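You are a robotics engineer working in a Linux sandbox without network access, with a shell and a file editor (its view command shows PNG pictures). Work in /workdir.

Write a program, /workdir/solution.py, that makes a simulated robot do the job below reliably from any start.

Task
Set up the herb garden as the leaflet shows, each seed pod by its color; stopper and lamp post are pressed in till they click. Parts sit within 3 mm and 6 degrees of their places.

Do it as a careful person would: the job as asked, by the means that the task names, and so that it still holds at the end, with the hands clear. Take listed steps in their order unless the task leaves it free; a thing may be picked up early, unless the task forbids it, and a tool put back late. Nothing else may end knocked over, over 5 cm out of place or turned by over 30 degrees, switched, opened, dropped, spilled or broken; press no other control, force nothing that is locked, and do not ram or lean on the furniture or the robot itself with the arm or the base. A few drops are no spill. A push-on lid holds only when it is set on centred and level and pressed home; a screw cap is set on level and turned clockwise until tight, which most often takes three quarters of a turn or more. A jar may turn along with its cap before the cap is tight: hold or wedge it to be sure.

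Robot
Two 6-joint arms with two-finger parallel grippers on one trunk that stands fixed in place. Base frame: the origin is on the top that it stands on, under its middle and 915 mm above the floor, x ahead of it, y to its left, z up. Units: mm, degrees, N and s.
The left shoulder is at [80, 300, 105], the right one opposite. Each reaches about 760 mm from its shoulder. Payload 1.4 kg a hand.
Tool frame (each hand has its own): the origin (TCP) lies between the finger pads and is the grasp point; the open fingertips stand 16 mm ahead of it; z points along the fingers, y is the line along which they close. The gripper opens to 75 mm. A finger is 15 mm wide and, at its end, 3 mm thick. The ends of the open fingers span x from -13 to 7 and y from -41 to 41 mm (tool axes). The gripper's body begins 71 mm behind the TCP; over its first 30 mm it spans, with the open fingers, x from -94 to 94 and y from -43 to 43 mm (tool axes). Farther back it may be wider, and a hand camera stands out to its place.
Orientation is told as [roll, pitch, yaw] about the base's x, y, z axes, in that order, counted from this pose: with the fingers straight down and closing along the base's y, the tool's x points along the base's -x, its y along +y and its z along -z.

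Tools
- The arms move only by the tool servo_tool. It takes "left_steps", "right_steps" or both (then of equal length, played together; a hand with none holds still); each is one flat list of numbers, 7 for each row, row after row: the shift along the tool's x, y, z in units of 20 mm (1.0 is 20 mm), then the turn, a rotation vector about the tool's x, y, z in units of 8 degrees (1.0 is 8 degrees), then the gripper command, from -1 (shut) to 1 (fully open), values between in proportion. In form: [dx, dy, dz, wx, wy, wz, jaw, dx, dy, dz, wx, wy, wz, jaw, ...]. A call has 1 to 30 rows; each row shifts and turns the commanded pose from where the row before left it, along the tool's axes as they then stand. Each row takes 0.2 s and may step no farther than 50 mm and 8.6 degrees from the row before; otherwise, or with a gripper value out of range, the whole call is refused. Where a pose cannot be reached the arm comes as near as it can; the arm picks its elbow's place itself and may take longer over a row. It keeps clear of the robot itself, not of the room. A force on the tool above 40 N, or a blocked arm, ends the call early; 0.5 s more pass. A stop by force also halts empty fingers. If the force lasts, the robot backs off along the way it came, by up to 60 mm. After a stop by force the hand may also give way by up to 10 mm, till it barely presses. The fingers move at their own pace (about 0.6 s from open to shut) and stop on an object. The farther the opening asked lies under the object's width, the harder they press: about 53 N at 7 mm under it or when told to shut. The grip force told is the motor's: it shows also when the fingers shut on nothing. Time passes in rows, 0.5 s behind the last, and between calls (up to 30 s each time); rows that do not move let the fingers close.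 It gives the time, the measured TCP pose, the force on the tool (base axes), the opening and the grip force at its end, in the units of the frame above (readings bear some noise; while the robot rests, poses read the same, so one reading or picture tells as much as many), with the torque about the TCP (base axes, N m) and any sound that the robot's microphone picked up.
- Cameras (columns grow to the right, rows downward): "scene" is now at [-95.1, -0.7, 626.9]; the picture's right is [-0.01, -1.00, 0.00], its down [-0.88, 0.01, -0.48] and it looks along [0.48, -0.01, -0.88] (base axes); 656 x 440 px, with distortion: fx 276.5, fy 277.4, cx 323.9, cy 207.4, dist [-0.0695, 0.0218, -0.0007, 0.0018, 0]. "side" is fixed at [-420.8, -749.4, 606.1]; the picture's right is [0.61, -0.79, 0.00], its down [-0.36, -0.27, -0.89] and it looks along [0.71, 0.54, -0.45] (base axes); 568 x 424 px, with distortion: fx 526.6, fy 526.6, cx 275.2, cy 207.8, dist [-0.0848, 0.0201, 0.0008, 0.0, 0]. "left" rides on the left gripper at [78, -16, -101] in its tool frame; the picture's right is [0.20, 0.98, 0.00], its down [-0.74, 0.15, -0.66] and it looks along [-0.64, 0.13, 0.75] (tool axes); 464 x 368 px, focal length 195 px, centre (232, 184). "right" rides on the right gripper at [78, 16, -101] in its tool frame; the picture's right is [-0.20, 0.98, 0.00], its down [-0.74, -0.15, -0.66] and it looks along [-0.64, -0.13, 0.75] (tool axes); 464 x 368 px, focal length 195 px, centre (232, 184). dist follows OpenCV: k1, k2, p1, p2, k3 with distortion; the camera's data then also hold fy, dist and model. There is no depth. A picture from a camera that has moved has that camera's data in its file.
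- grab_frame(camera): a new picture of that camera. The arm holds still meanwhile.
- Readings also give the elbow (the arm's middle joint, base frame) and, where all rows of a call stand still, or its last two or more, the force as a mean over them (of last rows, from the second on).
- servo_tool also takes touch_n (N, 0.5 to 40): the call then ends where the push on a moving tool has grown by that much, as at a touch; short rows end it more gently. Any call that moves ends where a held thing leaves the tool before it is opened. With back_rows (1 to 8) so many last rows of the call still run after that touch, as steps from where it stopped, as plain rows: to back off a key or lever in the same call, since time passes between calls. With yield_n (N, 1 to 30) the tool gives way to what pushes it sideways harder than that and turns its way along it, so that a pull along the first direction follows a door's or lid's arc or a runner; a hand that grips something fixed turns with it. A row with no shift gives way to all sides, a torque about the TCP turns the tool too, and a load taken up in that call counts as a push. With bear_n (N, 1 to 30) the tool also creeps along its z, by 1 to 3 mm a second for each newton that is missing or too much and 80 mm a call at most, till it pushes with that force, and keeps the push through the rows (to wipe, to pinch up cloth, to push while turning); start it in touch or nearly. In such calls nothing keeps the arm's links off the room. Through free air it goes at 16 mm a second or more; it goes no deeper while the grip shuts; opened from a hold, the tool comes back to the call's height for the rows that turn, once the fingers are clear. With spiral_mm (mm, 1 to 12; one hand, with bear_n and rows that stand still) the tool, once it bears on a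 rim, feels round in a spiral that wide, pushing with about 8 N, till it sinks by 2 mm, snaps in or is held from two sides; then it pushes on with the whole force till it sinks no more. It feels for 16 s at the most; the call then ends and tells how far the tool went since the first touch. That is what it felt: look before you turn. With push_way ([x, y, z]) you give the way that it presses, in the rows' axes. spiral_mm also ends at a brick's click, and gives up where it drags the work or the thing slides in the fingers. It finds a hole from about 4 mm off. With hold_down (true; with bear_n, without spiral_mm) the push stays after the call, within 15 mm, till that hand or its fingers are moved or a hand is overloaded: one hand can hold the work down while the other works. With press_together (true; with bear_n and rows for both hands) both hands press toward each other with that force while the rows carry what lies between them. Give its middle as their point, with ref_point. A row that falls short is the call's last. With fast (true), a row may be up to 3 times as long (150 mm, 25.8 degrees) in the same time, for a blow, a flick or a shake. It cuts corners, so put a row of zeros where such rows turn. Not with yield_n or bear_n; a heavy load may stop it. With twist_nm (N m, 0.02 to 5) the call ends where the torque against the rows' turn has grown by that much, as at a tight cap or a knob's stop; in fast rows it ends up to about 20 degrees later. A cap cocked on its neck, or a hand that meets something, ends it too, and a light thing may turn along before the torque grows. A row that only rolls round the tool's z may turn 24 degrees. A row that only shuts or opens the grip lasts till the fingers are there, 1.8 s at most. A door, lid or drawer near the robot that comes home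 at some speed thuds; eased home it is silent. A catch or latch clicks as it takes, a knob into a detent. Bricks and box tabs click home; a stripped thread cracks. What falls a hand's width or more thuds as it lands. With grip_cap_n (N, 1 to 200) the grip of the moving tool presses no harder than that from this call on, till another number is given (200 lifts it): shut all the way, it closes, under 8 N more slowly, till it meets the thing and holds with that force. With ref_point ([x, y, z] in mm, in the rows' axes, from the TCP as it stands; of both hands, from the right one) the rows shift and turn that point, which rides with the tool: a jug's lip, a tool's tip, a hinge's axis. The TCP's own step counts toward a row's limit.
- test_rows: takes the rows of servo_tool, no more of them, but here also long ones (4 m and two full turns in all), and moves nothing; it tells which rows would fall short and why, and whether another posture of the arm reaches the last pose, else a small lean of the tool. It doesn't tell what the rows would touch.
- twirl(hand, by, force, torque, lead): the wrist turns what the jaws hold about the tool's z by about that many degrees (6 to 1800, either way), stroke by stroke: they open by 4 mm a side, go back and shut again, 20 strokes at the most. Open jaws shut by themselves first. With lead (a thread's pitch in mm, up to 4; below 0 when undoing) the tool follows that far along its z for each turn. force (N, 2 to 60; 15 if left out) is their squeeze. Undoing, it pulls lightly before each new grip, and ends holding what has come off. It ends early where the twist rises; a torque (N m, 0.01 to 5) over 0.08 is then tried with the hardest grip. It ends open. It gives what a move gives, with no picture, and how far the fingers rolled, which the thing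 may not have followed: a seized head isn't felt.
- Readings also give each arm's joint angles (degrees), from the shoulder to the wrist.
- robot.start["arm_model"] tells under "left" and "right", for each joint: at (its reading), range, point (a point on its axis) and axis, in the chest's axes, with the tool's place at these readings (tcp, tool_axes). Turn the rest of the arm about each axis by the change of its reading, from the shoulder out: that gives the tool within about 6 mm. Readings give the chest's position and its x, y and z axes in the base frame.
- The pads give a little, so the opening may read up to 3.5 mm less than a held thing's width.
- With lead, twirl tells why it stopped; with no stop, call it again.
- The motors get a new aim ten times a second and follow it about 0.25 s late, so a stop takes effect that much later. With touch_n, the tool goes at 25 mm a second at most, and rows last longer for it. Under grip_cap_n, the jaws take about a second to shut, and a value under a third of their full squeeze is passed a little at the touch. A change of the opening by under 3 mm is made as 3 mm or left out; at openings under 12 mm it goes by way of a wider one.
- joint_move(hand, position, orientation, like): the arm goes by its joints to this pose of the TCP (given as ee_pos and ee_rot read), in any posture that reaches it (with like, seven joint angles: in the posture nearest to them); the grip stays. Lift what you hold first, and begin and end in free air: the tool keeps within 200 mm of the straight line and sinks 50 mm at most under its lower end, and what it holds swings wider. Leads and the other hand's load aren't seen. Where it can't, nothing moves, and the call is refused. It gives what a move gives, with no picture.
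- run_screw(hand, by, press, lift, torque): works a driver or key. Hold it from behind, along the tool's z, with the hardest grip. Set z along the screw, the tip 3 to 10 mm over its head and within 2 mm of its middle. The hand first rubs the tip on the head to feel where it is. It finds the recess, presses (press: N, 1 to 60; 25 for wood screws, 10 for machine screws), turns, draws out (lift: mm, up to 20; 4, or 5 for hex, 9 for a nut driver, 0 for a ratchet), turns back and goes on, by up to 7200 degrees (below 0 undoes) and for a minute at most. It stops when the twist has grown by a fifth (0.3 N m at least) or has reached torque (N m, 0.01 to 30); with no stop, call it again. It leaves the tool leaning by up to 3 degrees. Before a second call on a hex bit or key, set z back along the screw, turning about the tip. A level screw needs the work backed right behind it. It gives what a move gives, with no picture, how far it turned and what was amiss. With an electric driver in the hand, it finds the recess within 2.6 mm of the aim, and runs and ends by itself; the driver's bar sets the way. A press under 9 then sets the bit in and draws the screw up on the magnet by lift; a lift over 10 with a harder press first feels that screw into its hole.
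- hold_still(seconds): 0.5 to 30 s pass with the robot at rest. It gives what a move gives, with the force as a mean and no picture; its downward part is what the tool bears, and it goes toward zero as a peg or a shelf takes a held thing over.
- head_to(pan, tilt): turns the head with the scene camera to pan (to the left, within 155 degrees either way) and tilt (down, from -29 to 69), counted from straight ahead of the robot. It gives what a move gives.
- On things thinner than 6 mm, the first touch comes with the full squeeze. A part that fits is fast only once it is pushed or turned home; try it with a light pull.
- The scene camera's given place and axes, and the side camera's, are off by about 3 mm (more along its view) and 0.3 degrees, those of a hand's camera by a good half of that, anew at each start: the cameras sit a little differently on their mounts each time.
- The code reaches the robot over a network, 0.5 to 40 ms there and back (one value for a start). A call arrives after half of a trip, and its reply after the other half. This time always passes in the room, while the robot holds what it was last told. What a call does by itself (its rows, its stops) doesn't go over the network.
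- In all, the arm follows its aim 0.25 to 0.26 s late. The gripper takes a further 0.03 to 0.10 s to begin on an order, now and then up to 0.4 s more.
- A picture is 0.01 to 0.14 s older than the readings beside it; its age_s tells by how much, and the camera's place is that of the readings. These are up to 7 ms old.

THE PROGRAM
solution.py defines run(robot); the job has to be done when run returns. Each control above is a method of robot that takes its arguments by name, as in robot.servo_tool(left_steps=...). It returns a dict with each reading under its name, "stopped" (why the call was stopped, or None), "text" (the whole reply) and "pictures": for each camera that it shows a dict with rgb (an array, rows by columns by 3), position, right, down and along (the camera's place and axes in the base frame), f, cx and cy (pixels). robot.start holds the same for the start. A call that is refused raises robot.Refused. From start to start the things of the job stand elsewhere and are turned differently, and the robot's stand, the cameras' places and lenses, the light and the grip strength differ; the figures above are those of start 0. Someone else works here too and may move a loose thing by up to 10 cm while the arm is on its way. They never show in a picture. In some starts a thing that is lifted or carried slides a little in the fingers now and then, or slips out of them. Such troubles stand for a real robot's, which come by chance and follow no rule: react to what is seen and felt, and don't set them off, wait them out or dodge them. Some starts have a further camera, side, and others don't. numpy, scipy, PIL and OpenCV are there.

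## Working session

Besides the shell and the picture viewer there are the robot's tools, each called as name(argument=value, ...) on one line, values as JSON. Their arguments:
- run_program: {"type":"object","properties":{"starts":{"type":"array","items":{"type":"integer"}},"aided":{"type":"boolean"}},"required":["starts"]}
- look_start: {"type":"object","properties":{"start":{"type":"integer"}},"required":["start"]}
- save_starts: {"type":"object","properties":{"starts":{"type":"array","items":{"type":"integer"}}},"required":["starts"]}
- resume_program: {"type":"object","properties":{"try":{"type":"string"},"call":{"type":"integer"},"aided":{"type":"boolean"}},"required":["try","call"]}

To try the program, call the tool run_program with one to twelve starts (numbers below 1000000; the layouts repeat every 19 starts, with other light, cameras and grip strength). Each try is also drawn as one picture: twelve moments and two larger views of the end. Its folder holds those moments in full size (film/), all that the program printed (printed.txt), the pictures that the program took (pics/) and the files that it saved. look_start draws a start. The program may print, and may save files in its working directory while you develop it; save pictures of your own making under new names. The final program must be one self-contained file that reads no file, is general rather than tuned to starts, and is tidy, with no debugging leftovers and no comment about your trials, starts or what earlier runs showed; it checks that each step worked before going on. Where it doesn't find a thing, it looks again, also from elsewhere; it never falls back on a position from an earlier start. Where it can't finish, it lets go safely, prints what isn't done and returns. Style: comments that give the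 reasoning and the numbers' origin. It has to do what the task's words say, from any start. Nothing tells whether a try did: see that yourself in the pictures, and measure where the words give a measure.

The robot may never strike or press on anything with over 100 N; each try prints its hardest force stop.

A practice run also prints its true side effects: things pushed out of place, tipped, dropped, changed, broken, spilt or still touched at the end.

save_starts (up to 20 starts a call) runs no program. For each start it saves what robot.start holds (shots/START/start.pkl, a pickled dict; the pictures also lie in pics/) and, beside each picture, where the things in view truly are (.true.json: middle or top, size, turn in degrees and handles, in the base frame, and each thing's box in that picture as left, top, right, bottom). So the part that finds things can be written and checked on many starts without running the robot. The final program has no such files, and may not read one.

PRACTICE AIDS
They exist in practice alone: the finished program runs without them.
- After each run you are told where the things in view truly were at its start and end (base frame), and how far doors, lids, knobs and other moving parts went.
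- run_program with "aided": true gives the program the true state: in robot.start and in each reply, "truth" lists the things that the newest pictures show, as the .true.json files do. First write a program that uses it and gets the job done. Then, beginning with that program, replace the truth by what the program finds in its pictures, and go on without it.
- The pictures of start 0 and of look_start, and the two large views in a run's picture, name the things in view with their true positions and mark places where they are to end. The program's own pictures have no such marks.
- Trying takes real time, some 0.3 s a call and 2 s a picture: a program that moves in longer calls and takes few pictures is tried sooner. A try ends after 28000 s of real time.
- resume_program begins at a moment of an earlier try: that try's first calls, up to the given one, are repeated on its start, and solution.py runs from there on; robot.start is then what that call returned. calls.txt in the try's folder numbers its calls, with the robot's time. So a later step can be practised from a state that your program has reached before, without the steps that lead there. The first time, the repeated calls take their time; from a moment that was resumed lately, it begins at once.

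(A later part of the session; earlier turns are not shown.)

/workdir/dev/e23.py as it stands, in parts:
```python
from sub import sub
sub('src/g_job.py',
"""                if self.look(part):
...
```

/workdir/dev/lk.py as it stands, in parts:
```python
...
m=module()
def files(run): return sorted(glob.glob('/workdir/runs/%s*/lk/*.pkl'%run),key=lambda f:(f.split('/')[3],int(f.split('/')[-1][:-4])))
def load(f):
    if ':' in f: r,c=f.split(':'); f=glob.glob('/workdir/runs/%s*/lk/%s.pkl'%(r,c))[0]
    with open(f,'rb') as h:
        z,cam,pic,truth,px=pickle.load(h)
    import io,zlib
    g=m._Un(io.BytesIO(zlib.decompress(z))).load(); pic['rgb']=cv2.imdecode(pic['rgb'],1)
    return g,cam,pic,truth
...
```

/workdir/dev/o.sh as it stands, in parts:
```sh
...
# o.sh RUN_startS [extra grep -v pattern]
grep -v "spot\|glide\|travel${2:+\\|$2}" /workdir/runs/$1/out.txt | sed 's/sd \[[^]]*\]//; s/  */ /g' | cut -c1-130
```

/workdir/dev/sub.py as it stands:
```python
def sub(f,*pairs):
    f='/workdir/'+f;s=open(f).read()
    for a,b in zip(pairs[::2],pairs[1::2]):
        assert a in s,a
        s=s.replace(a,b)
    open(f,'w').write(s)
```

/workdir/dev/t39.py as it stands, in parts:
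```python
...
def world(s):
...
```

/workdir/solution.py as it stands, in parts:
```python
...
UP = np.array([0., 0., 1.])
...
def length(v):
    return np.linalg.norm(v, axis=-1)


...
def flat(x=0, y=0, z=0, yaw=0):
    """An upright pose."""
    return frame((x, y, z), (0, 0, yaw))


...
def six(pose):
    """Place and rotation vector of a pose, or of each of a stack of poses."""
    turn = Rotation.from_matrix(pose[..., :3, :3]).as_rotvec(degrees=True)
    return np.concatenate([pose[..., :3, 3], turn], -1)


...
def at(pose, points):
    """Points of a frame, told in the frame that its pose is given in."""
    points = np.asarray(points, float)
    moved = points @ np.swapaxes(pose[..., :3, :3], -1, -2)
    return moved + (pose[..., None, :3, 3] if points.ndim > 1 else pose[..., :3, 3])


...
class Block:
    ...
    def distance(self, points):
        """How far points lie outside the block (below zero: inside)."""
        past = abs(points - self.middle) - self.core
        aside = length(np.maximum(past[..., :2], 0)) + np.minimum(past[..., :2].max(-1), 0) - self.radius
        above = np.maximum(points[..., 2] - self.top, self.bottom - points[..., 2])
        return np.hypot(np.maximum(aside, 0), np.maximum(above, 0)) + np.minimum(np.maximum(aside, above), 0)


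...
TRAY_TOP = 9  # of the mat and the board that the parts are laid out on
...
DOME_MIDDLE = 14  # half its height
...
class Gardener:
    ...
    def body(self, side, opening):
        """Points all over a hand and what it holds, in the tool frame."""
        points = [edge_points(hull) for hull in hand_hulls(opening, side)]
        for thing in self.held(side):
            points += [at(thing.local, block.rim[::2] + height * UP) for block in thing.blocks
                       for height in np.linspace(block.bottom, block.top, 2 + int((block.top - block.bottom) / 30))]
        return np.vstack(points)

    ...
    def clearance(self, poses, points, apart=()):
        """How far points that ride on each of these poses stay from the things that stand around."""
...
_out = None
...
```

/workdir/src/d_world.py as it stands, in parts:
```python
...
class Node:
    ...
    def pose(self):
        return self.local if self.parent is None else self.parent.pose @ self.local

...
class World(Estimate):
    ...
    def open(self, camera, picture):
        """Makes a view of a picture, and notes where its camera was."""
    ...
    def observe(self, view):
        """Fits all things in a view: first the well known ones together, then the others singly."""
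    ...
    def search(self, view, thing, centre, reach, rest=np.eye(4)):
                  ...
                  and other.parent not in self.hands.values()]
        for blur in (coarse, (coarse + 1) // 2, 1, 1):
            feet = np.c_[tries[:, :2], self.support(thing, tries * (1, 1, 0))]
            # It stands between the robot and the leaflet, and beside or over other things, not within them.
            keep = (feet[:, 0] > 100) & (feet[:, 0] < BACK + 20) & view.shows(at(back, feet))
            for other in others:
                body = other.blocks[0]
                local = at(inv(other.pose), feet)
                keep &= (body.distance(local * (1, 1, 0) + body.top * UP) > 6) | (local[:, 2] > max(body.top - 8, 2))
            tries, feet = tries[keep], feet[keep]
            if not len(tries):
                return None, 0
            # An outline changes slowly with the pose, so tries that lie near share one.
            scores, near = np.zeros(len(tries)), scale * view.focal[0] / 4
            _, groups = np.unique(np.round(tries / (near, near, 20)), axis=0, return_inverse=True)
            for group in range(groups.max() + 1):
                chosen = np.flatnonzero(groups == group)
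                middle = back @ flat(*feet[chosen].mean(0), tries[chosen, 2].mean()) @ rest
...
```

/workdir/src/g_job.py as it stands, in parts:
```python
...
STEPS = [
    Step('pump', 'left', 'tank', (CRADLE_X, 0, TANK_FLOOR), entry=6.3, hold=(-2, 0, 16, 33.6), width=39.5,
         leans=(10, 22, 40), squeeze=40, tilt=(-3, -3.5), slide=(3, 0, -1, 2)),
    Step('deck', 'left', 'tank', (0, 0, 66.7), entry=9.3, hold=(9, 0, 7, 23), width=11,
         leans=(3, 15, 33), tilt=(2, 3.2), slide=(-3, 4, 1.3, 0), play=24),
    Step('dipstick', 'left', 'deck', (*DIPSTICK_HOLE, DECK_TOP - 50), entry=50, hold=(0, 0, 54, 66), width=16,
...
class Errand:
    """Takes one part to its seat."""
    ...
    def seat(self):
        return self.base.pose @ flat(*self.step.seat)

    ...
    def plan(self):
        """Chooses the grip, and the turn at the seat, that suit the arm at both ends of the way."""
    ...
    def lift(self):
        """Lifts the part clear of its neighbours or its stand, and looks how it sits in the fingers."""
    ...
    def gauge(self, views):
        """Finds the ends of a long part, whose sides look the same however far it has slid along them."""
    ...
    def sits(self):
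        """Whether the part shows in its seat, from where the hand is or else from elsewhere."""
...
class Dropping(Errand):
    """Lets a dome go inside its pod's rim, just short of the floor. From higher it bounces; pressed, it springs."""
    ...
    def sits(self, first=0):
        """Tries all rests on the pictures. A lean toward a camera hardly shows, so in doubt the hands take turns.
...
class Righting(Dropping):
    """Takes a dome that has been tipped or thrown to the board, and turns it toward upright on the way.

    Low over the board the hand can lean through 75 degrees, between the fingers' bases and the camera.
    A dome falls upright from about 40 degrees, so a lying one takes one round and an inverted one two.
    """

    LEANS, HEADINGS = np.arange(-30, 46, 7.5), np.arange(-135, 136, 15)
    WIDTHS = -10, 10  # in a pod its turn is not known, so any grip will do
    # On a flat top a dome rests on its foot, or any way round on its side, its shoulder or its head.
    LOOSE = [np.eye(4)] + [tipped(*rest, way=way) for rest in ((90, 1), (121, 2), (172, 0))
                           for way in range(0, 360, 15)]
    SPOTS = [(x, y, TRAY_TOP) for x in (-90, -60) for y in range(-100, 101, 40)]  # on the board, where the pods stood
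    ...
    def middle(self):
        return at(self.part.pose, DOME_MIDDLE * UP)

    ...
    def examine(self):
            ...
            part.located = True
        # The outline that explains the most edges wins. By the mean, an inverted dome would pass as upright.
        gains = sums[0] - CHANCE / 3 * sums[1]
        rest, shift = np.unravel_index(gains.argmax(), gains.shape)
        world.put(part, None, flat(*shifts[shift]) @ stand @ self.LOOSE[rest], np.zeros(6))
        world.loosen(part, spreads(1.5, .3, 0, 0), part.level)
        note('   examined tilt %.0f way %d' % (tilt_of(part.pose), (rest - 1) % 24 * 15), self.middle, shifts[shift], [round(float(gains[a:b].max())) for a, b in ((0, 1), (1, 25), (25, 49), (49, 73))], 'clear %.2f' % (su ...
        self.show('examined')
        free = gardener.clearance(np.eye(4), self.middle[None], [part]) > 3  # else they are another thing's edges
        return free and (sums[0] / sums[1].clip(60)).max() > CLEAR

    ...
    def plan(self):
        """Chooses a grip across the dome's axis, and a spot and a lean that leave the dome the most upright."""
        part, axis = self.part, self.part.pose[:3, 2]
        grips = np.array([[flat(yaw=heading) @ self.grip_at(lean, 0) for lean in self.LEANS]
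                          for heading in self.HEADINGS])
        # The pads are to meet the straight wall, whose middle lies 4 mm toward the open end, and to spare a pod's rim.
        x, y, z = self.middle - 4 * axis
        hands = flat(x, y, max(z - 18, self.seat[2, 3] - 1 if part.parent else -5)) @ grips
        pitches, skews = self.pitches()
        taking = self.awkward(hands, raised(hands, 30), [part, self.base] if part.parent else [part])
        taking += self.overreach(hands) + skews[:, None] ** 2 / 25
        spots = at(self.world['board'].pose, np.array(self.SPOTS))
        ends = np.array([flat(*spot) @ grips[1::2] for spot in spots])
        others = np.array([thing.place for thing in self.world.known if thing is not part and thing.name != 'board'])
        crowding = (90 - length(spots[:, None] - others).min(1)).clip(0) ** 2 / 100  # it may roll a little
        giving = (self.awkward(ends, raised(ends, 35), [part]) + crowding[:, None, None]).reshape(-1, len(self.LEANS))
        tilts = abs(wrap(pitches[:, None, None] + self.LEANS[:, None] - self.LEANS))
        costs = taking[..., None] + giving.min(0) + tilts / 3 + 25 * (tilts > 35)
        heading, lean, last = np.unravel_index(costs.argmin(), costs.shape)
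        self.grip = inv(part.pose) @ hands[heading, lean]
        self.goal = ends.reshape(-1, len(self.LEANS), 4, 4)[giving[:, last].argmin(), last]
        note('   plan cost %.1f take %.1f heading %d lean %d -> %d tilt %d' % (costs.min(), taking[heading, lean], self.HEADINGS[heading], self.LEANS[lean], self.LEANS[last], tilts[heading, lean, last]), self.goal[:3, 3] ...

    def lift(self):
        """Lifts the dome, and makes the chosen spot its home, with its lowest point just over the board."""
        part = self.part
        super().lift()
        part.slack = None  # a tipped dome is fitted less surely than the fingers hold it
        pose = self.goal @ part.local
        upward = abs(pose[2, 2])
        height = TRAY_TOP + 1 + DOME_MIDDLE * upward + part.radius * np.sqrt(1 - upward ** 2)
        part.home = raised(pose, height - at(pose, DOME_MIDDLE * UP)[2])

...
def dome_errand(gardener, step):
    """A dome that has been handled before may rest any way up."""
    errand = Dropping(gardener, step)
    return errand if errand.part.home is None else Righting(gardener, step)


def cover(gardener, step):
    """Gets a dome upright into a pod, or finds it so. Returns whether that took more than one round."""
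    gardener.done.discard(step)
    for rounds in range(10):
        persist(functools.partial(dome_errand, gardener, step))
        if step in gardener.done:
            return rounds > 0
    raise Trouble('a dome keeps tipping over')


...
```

```bash
cd /workdir; for s in 300 301 302 303 304 305 306 307 308 309; do echo "== $s"; grep '^==\|plan cost\|sought\|examined tilt\|TRUE\|TROUBLE\|GAVE\|Error\|   again\|width' runs/052_start$s/out.txt | sed 's/examined \[.*TRUE/   TRUE/; s/  */ /g' | awk '/^ plan|^ sought|^ width/{printf "%s;", $0; next}{print}' | cut -c1-230; done
```

```text
== 300
== tip 1
 plan cost 76.6 take 9.0 heading 75 lean -30 -> 45 tilt 105 [ 317.7 -308.5 36.3]; width 28.3;== right
 sought 0.26; sought 0.21; sought 0.55; examined tilt 172 way 300 [ 286.5 -301.3 23. ] [ -8 -12 0] [23, 34, 31, 38] clear 0.34
 TRUE [285.0, -305.0] z6 t172 y64
 sought 0.25; sought 0.13;!! TROUBLE the dome cannot be found
 sought 0.35; examined tilt 172 way 300 [ 288. -304.3 23. ] [-3 -3 0] [28, 38, 38, 46] clear 0.35
 TRUE [285.0, -305.0] z6 t172 y64
 sought 0.59; examined tilt 172 way 285 [ 286.9 -301.7 23. ] [-5 -9 0] [38, 37, 41, 52] clear 0.40
 TRUE [285.0, -305.0] z6 t172 y64
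 plan cost 73.7 take 2.3 heading -15 lean -15 -> 45 tilt 115 [ 317.3 -308.6 36.5]; width 28.3; sought 0.32; sought 0.54; examined tilt 172 way 270 [ 346.5 -307. 23. ] [-5 -2 0] [51, 51, 41, 76] clear 0.40
 TRUE [345.0, -309.0] z6 t172 y69
 plan cost 71.4 take 1.1 heading 75 lean -30 -> 45 tilt 112 [ 317.2 -308.5 36.6]; width 28.0; sought 0.55; examined tilt 172 way 225 [ 347. -305.8 23. ] [-4 -1 0] [59, 51, 48, 74] clear 0.47
 TRUE [346.0, -308.0] z6 t172 y-20
 plan cost 68.6 take 1.3 heading 0 lean 45 -> -30 tilt 99 [ 330.3 -303.5 35.6];
== 301
== tip 1
 plan cost 76.5 take 8.9 heading 75 lean -30 -> 45 tilt 105 [ 330.1 -294.8 36.3]; width 28.3;== right
 sought 1.22; examined tilt 90 way 180 [ 330.7 -294.7 24. ] [0 0 0] [60, 100, 56, 76] clear 0.68
 TRUE [328.0, -299.0] z6 t90 y-1
 plan cost 14.0 take 0.0 heading 0 lean 45 -> -30 tilt 15 [ 341.8 -289.3 34.1]; width 28.3; sought 1.15; examined tilt 0 way 345 [ 346.1 -288.9 23. ] [ 1 -1 0] [94, 73, 42, 52] clear 0.66
 TRUE [341.0, -292.0] z9 t0 y14
== tip 1
 plan cost 115.2 take 8.6 heading 75 lean -30 -> 45 tilt 105 [ 311.6 -294.9 35.3]; width 28.3;== right
 sought 0.42; examined tilt 90 way 0 [ 364.2 -288.4 24. ] [-1 6 0] [9, 40, 22, 4] clear 0.33
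 TRUE [341.0, -292.0] z9 t0 y14
 sought 0.34; sought 0.41; examined tilt 90 way 0 [ 365.2 -289.5 24. ] [-1 -1 0] [9, 32, 15, 6] clear 0.28
 TRUE [341.0, -292.0] z9 t0 y14
 sought 0.31; sought 0.44; examined tilt 90 way 0 [ 314.9 -297.7 24. ] [-7 -1 0] [27, 50, 33, 31] clear 0.45
 TRUE [307.0, -301.0] z7 t90 y-1
 plan cost 71.1 take 13.9 heading 15 lean -15 -> 45 tilt 30 [ 311.8 -295.2 35.6]; width 28.6; sought 0.52;
== 302
== tip 1
 plan cost 76.1 take 8.5 heading 60 lean -30 -> 45 tilt 104 [ 299.3 -294.1 36.3]; width 28.3;== right
 sought 1.03; examined tilt 90 way 0 [ 306.6 -294.9 24. ] [0 0 0] [55, 77, 42, 48] clear 0.53
 TRUE [302.0, -298.0] z3 t90 y0
 plan cost 18.5 take 0.9 heading 0 lean -15 -> 45 tilt 30 [ 299.2 -294. 36.6]; width 28.7; sought 0.90; examined tilt 172 way 240 [ 297.2 -291.6 23. ] [-5 2 0] [56, 49, 41, 87] clear 0.45
 TRUE [297.0, -295.0] z6 t172 y43
 plan cost 70.1 take 1.0 heading 30 lean 37 -> -30 tilt 105 [ 312.6 -288.9 35.7]; width 28.3; sought 0.77; examined tilt 172 way 270 [ 309.7 -312.9 23. ] [-7 1 0] [49, 45, 36, 78] clear 0.42
 TRUE [310.0, -315.0] z6 t172 y98
 plan cost 71.3 take 1.1 heading 75 lean -30 -> 45 tilt 112 [ 299.4 -293.9 36.7]; width 28.0; sought 0.82; examined tilt 90 way 0 [ 301.9 -294.2 24. ] [6 0 0] [52, 100, 52, 50] clear 0.55
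 TRUE [301.0, -298.0] z6 t90 y0
 plan cost 17.7 take 0.0 heading 0 lean -15 -> 45 tilt 30 [ 299.2 -293.9 36.6]; width 28.3; sought 0.84; examined tilt 0 way 345 [ 296. -294.3 23. ] [0 0 0] [86, 56, 37, 38] clear 0.63
 TRUE [295.0, -297.0] z9 t0 y-12
== tip 1
 plan cost 128.1 take 9.3 heading -75 lean -15 -> 45 tilt 119 [ 334.5 -531.2 36.7];
== 303
== tip 1
 plan cost 76.6 take 9.1 heading 75 lean -30 -> 45 tilt 105 [ 322.6 -312. 36.3]; width 28.1;== right
 sought 0.99; examined tilt 90 way 180 [ 324.6 -311.7 24. ] [0 0 0] [48, 101, 53, 66] clear 0.67
 TRUE [326.0, -311.0] z6 t90 y0
 plan cost 14.2 take 0.1 heading 0 lean 45 -> -30 tilt 15 [ 337.8 -307.2 35.7]; width 28.5; sought 0.57; examined tilt 0 way 345 [ 339.1 -305.4 23. ] [0 0 0] [94, 64, 43, 54] clear 0.65
 TRUE [339.0, -304.0] z9 t0 y-9
== tip 1
 plan cost 78.6 take 9.6 heading 75 lean -30 -> 45 tilt 105 [ 322. -551.6 37.5]; width 28.5;== right
 sought 1.03; examined tilt 0 way 345 [ 353.7 -569.2 23. ] [-1 1 0] [70, 41, 37, 40] clear 0.52
 TRUE [354.0, -567.0] z9 t0 y1
== 304
== tip 1
 plan cost 76.6 take 9.0 heading 75 lean -30 -> 45 tilt 105 [ 323.9 -304.5 36.3]; again
 plan cost 77.0 take 8.1 heading -30 lean 45 -> -30 tilt 104 [ 336.7 -298.7 35.2]; width 31.2;== right
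 sought 0.73; examined tilt 0 way 345 [ 303.2 -328. 23. ] [0 0 0] [65, 44, 32, 24] clear 0.61
 TRUE [303.0, -328.0] z9 t0 y-3
== tip 1
 plan cost 98.2 take 9.1 heading -75 lean 37 -> -30 tilt 112 [ 337.8 -299. 35.3]; width 28.3;== right
 sought 0.45; examined tilt 90 way 60 [ 336.5 -292.3 24. ] [0 5 0] [34, 54, 41, 24] clear 0.36
 TRUE [336.0, -293.0] z3 t90 y60
 plan cost 37.4 take 6.4 heading 60 lean -30 -> 45 tilt 15 [ 324.7 -309.5 36.4]; width 28.8; sought 0.92; examined tilt 0 way 345 [ 284.2 -339.5 23. ] [0 0 0] [42, 40, 36, 41] clear 0.73
 TRUE [284.0, -340.0] z9 t0 y0
== 305
== tip 1
 plan cost 76.5 take 9.0 heading 75 lean -30 -> 45 tilt 104 [ 323.8 -306.7 36.3]; width 28.4;== right
 sought 0.24; sought 0.38; examined tilt 121 way 60 [ 292.6 -285.8 16. ] [ -7 -12 0] [2, 10, 13, 8] clear 0.17
 TRUE [300.0, -293.0] z6 t172 y42
 sought 0.61; examined tilt 172 way 225 [ 299.5 -291.6 23. ] [-5 2 0] [48, 48, 40, 61] clear 0.51
 TRUE [300.0, -293.0] z6 t172 y42
 plan cost 69.1 take 1.9 heading 15 lean 45 -> -30 tilt 98 [ 336.1 -301.6 35.6]; width 32.8; sought 0.23; sought 0.72; examined tilt 172 way 285 [ 286.3 -293.5 23. ] [-4 0 0] [29, 38, 38, 43] clear 0.54
 TRUE [286.0, -296.0] z6 t172 y62
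 plan cost 73.9 take 2.3 heading 45 lean -22 -> 45 tilt 116 [ 323.3 -306.5 36.6]; width 28.1; sought 0.78; examined tilt 121 way 0 [ 334. -307.3 25. ] [1 2 0] [47, 61, 98, 42] clear 0.62
 TRUE [334.0, -309.0] z2 t118 y8
 plan cost 58.1 take 0.0 heading 0 lean 0 -> 45 tilt 76 [ 323.3 -306.2 36.6]; width 28.1; sought 0.93; examined tilt 90 way 0 [ 332.4 -318.2 24. ] [-1 0 0] [67, 108, 44, 54] clear 0.59
 TRUE [331.0, -320.0] z4 t90 y-4
 plan cost 37.3 take 19.6 heading 15 lean -15 -> 45 tilt 30 [ 323.4 -306. 36.6];
== 306
== tip 1
 plan cost 76.3 take 8.6 heading 60 lean -30 -> 45 tilt 104 [ 302. -304.9 36.3]; width 28.6;== right
 sought 0.42; examined tilt 90 way 180 [ 301.6 -306. 24. ] [-8 2 0] [50, 82, 44, 56] clear 0.61
 TRUE [303.0, -307.0] z4 t90 y-1
 plan cost 14.2 take 0.0 heading 0 lean 45 -> -30 tilt 15 [ 315. -299.5 35.6]; width 28.5; sought 0.97; examined tilt 0 way 345 [ 312.3 -294.3 23. ] [0 0 0] [96, 59, 33, 44] clear 0.63
 TRUE [312.0, -295.0] z9 t0 y33
== tip 1
 plan cost 127.7 take 10.9 heading 15 lean 45 -> -15 tilt 119 [ 300.2 -305. 36.7]; width 28.6;== right
 sought 0.47; examined tilt 121 way 345 [ 263.5 -293.9 25. ] [-1 -5 0] [27, 35, 36, 34] clear 0.37
 TRUE [258.0, -299.0] z3 t109 y-17
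 plan cost 110.8 take 11.8 heading 0 lean -15 -> 37 tilt 69 [ 288.7 -311.3 37.5]; width 34.6; sought 0.52; examined tilt 0 way 345 [ 323.4 -287.2 23. ] [-12 6 0] [23, 23, 20, 12] clear 0.29
 TRUE [319.0, -290.0] z9 t0 y33
 sought 0.47;
== 307
== tip 1
 plan cost 75.9 take 8.6 heading 60 lean -30 -> 45 tilt 105 [ 306.1 -308.9 36.3]; width 28.9;== right
 sought 0.86; examined tilt 90 way 180 [ 305.9 -310.2 24. ] [ 2 -1 0] [40, 62, 38, 37] clear 0.44
 TRUE [306.0, -311.0] z4 t90 y0
 plan cost 13.2 take 0.0 heading 0 lean 45 -> -30 tilt 15 [ 322. -304.5 35.6]; width 28.9; sought 0.99; examined tilt 0 way 345 [ 329. -301.4 23. ] [1 0 0] [95, 57, 48, 51] clear 0.65
 TRUE [328.0, -302.0] z9 t0 y1
== tip 1
 plan cost 79.7 take 8.0 heading -15 lean 37 -> -30 tilt 112 [ 327.4 -553.2 36.6]; width 28.5;== right
 sought 0.48; examined tilt 0 way 345 [ 296.6 -544.6 23. ] [-3 6 0] [55, 35, 24, 26] clear 0.55
 TRUE [297.0, -545.0] z9 t0 y-2
== 308
== tip 1
 plan cost 76.4 take 8.9 heading 75 lean -30 -> 45 tilt 104 [ 318.3 -291.1 36.3]; width 28.1;== right
 sought 0.51; examined tilt 90 way 180 [ 316.9 -290.3 24. ] [-5 0 0] [31, 72, 45, 35] clear 0.54
 TRUE [315.0, -293.0] z5 t90 y0
 plan cost 13.2 take 0.0 heading 0 lean 45 -> -30 tilt 15 [ 333.1 -286.9 35.6]; width 28.5; sought 1.12; examined tilt 0 way 345 [ 335. -283.2 23. ] [1 0 0] [94, 48, 30, 35] clear 0.63
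 TRUE [332.0, -287.0] z9 t0 y-5
== tip 1
 plan cost 114.9 take 9.4 heading 75 lean -30 -> 45 tilt 105 [ 300.7 -291.2 36.6]; width 28.5;== right
 sought 0.43; examined tilt 90 way 180 [ 302.3 -288.4 24. ] [-8 0 0] [26, 48, 33, 21] clear 0.39
 TRUE [332.0, -287.0] z9 t0 y-5
 plan cost 56.1 take 0.0 heading 0 lean 37 -> -22 tilt 30 [ 317. -289.3 36.3]; again
 plan cost 53.6 take 0.0 heading 0 lean 45 -> -22 tilt 22 [ 316.8 -289.5 36.2]; width 28.9; sought 0.36; examined tilt 90 way 345 [ 354.3 -288.7 24. ] [-1 -1 0] [11, 32, 18, 2] clear 0.27
 TRUE [333.0, -287.0] z9 t0 y-5
 sought 0.50; examined tilt 90 way 0 [ 286.8 -290.8 24. ] [-4 -1 0] [27, 41, 28, 25] clear 0.40
 TRUE [281.0, -295.0] z4 t90 y6
 plan cost 64.7 take 12.4 heading 0 lean -22 -> 45 tilt 22 [ 300.2 -290.9 36.6]; width 28.9;
== 309
== tip 1
 plan cost 76.0 take 8.5 heading 60 lean -30 -> 45 tilt 105 [ 308.4 -295.6 36.3]; width 28.9;== right
 sought 0.31; sought 0.30; sought 0.36; examined tilt 90 way 60 [ 287.7 -277. 24. ] [ 0 -5 0] [9, 27, 15, 12] clear 0.23
 TRUE [278.0, -291.0] z6 t172 y69
 sought 0.26; sought 0.27;!! TROUBLE the dome cannot be found
 sought 0.36; examined tilt 121 way 345 [ 283.6 -292.2 25. ] [ 0 -1 0] [31, 33, 36, 35] clear 0.57
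 TRUE [278.0, -291.0] z6 t172 y69
 plan cost 55.4 take 0.1 heading -15 lean -7 -> 45 tilt 68 [ 307.8 -295. 35.3]; width 28.4; sought 0.88; examined tilt 172 way 255 [ 330.1 -292.7 23. ] [-6 -2 0] [42, 43, 28, 62] clear 0.35
 TRUE [331.0, -292.0] z6 t172 y70
 plan cost 69.1 take 2.0 heading 15 lean 45 -> -30 tilt 100 [ 323.3 -290.5 34.7]; width 28.6; sought 0.63; examined tilt 90 way 60 [ 323.1 -292.2 24. ] [2 4 0] [34, 59, 52, 40] clear 0.43
 TRUE [320.0, -297.0] z1 t107 y89
 plan cost 15.6 take 3.1 heading 60 lean -30 -> 45 tilt 15 [ 307.6 -294.9 35.9]; width 28.9; sought 0.67;
```

```bash
cd /workdir && PYTHONPATH=/workdir/dev:$PYTHONPATH python - <<'E'
from sub import sub
sub('src/g_job.py',
'''        free = gardener.clearance(np.eye(4), self.middle[None], [part]) > 3  # else they are another thing's edges
''','''        free = gardener.clearance(flat(z=5), self.middle[None], [part]) > 8  # else they are another thing's edges
''',
'''        costs = taking[..., None] + giving.min(0) + tilts / 3 + 25 * (tilts > 35)
''','''        costs = taking[..., None] + giving.min(0) + tilts / 1.5 + 25 * (tilts > 35)
''',
'''        upward = abs(pose[2, 2])
        height = TRAY_TOP + 1 + DOME_MIDDLE * upward + part.radius * np.sqrt(1 - upward ** 2)
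''','''        cosine, sine = pose[2, 2], length(pose[2, :2])
        # That point is on the rim, or on the shoulder, which is rounded by 10 mm.
        depths = DOME_MIDDLE * cosine + part.radius * sine, 10 + (10 - DOME_MIDDLE) * cosine + (part.radius - 10) * sine
        height = TRAY_TOP + .5 + max(depths)
''',
'for rounds in range(10):','for rounds in range(13):',
'so a lying one takes one round and an inverted one two.','so a lying one takes one round and an inverted one two or more.')
sub('src/d_world.py',
'''                keep &= (body.distance(local * (1, 1, 0) + body.top * UP) > 6) | (local[:, 2] > max(body.top - 8, 2))
''','''                beside = body.distance(local * (1, 1, 0) + body.top * UP) > (12 if lying else 6)
                keep &= beside | (local[:, 2] > max(body.top - 8, 2))
''')
E
python build.py final && awk 'length>120{print FILENAME": "FNR}' solution.py; grep -c 'note(\|self.show(\|checkpoint' solution.py; python -m pyflakes solution.py 2>&1 | head
cat > dev/t104.py <<'E'
from lk import *
import io,time,glob
m._out=io.StringIO(); m.Errand.show=lambda *a:None
g,cam,pic,truth=load('052_start301:'+files('052_start301')[2].split('/')[-1][:-4])
for st in [*m.STEPS,m.TURN]:
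    g.world['deck'].located or 0
    e=m.Errand(g,st); e.plan()
print('plans', m._out.getvalue().count('plan cost'))
v=g.world.open(cam,pic); g.world.observe(v)
m.Errand(g,m.STEPS[14]).gauge([v]); print('gauge ok')
# a state with a dome in a pod: poll, in-pod plan, lift
f=[f for f in files('050_start300')][-1]; g,cam,pic,truth=load(f)
def look(c):
    v=g.world.open(cam,pic); g.world.observe(v); return v
g.look=look; g.travel=lambda *a:None; g.glide=lambda *a,**k:True
st=m.STEPS[10]; e=m.dome_errand(g,st); print(type(e).__name__, e.part.parent and e.part.parent.name)
e=m.Dropping(g,st); e.part.home=e.part.pose; print('sits',e.sits(130),e.sits())
e=m.dome_errand(g,st); print(type(e).__name__); t=time.time(); e.plan(); print(m._out.getvalue().splitlines()[-1],time.time()-t)
print('grip',m.six(e.part.pose@e.grip).round(), 'seat', e.seat[:3,3].round())
for tilt in (0,45,90,105,172):
    c,s=np.cos(np.radians(tilt)),np.sin(np.radians(tilt)); print(tilt,round(max(14*c+15*s,10-4*c+5*s),1),end='; ')
e.lift(); print('home',m.at(e.part.home,14*m.UP).round(1))
E
cd dev && python t104.py; diff <(sed -n '1,/^class Dropping/p' $(ls -d src_049 ../src_049 2>/dev/null | head -1)/g_job.py) <(sed -n '1,/^class Dropping/p' ../src/g_job.py) | cut -c1-170
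```

```text
2100 lines
0
python3.13: No module named pyflakes
plans 17
gauge ok
Dropping None
sits False False
Righting
   plan cost 62.4 take 15.1 heading 60 lean 45 -> 15 tilt 16 [ 261.8 -407.6   37.6] 2.4797964096069336
grip [324. -29. 104. -69. 120.  29.] seat [333. -12.  78.]
0 14.0; 45 20.5; 90 15.0; 105 15.9; 172 14.7; home [ 191.9 -422.    30. ]
54a55,56
>     WIDTHS = -5, 1.8  # against the part's own: pads and rubber give, and a part that reads wider sits askew
> 
58,60c60,62
<         # Of the like domes: one that sits badly in this seat, else the nearest loose one that has been seen.
<         self.part = max((thing for thing in self.world.things if thing.name == step.part),
<                         key=lambda part: (part.parent is self.base, part.parent is None, part.located, part.place[1]))
---
>         # Of the like domes: the one in this seat, else a loose one that has gone astray, else the nearest that shows.
>         self.part = max((thing for thing in self.world.things if thing.name == step.part), key=lambda part: (
>             part.parent is self.base, part.parent is None, part.home is not None, part.located, part.place[1]))
112c114,115
<         pad = -1, 0, (8 * sine + 16 * cosine - (top - tip) / 2) / cosine  # the tips end 16 mm past the TCP
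---
>         # The tips end 16 mm past the TCP, from 8 mm on one side of the pads' middle to 2 mm on the other.
>         pad = -1, 0, (max(8 * sine, -2 * sine) + 16 * cosine - (top - tip) / 2) / cosine
114a118,128
>     def awkward(self, poses, above, apart):
>         """A cost for poses of the hand that the arm reaches badly, or that leave it under 7 mm of room."""
>         points = self.gardener.body(self.side, self.opening)[::2]
>         strain = self.gardener.strain(self.side, np.array([poses, above])).max(0)
>         return strain + (7 - self.gardener.clearance(poses, points, apart)).clip(0) ** 2 / 2
> 
>     def overreach(self, poses):
>         """A cost for poses in which the fingers' broad bases stand out toward what stands behind the trays."""
>         points = at(poses, self.gardener.body(self.side, self.opening)[::2])
>         return ((points[..., 0] - BACK).clip(0) * (points[..., 2] < 200)).max(-1) / 4
> 
117c131
<         step, part, gardener = self.step, self.part, self.gardener
---
>         step, part = self.step, self.part
122,132c136,140
<         points = gardener.body(self.side, self.opening)[::2]
<         hovering, costs = self.lined_up(min(step.entry, 40) + 10, 0, 0), []
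<         for pose, above, apart in ((part.pose, raised(part.pose, 30), [part]),
<                                    (self.seat, hovering, [part] if step.base == 'tank' else [part, self.base])):
<             strain = gardener.strain(self.side, np.array([pose @ grips, above @ grips])).max(0)
<             costs.append(strain + (7 - gardener.clearance(pose @ grips, points, apart)).clip(0) ** 2 / 2)
<         # The fingers' broad bases stand out forward, toward whatever stands behind the trays.
<         reach = at(part.pose @ grips, points)
<         overreach = ((reach[..., 0] - BACK).clip(0) * (reach[..., 2] < 200)).max(-1)
<         costs[0] += overreach / 4 + abs(holds - (best, 0)).sum(1)[:, None] / 5
<         costs = costs[0][:, :, None] + costs[1][:, None]
---
>         taking = self.awkward(part.pose @ grips, raised(part.pose, 30) @ grips, [part])
>         taking += self.overreach(part.pose @ grips) + abs(holds - (best, 0)).sum(1)[:, None] / 5
>         giving = self.awkward(self.seat @ grips, self.lined_up(min(step.entry, 40) + 10, 0, 0) @ grips,
>                               [part] if step.base == 'tank' else [part, self.base])
>         costs = taking[:, :, None] + giving[:, None]
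150c158
<             part.slack = (spreads(6, .1, 0, 0 if part.round else 5), np.eye(4)) if loose else None
---
>             part.slack = (spreads(6, .1, 0, 0 if part.round else 5), part.level) if loose else None
154c162
<             self.world.loosen(part, spreads(1.5, .1, 0, 0 if part.round else 1) * loose)
---
>             self.world.loosen(part, spreads(1.5, .1, 0, 0 if part.round else 1) * loose, part.level)
176,177c184,185
<         if not -5 < arm.width - step.width < 1.8:  # pads and rubber give; a part that reads wider sits askew
<             if part.parent is self.base:
---
>         if not self.WIDTHS[0] < arm.width - step.width < self.WIDTHS[1]:
>             if part.parent is self.base and arm.width < step.width / 2:  # the seat is empty
184c192,193
<         grip = flat(yaw=(yaw_of(inv(part.pose) @ self.hand) - yaw_of(self.grip)) * part.round) @ self.grip
---
>         turn = yaw_of(inv(part.pose) @ self.hand @ inv(self.grip))
>         grip = flat(yaw=turn * part.round) @ self.grip
260c269
<         gains = sums[:, 0] - FAINT * sums[:, 1]
---
>         gains = sums[0] - FAINT * sums[1]
454c463,464
<         part, over_home = self.part, length((self.part.place - self.part.home[:3, 3])[:2]) < 15
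---
>         part = self.part
>         over_home = length(np.delete(six(inv(part.home) @ part.pose), 2)) < 15
```

```bash
cd /workdir && cp solution.py dev/solution_053.py && cp -r src dev/src_053 && tail -12 solution.py
```

```text
def run(robot):
    """Does the job, or as much of it as works, and leaves the hands clear."""
    gardener = Gardener(robot)
    try:
        gardener.survey()
        work(gardener)
    except (Trouble, robot.Refused) as trouble:
        left = ', '.join(step.part for step in STEPS if step not in gardener.done)
        print('Stopped, as %s. Not done: %s.' % (trouble, left))
    for side in SIGN:
        gardener.retire(side)
```

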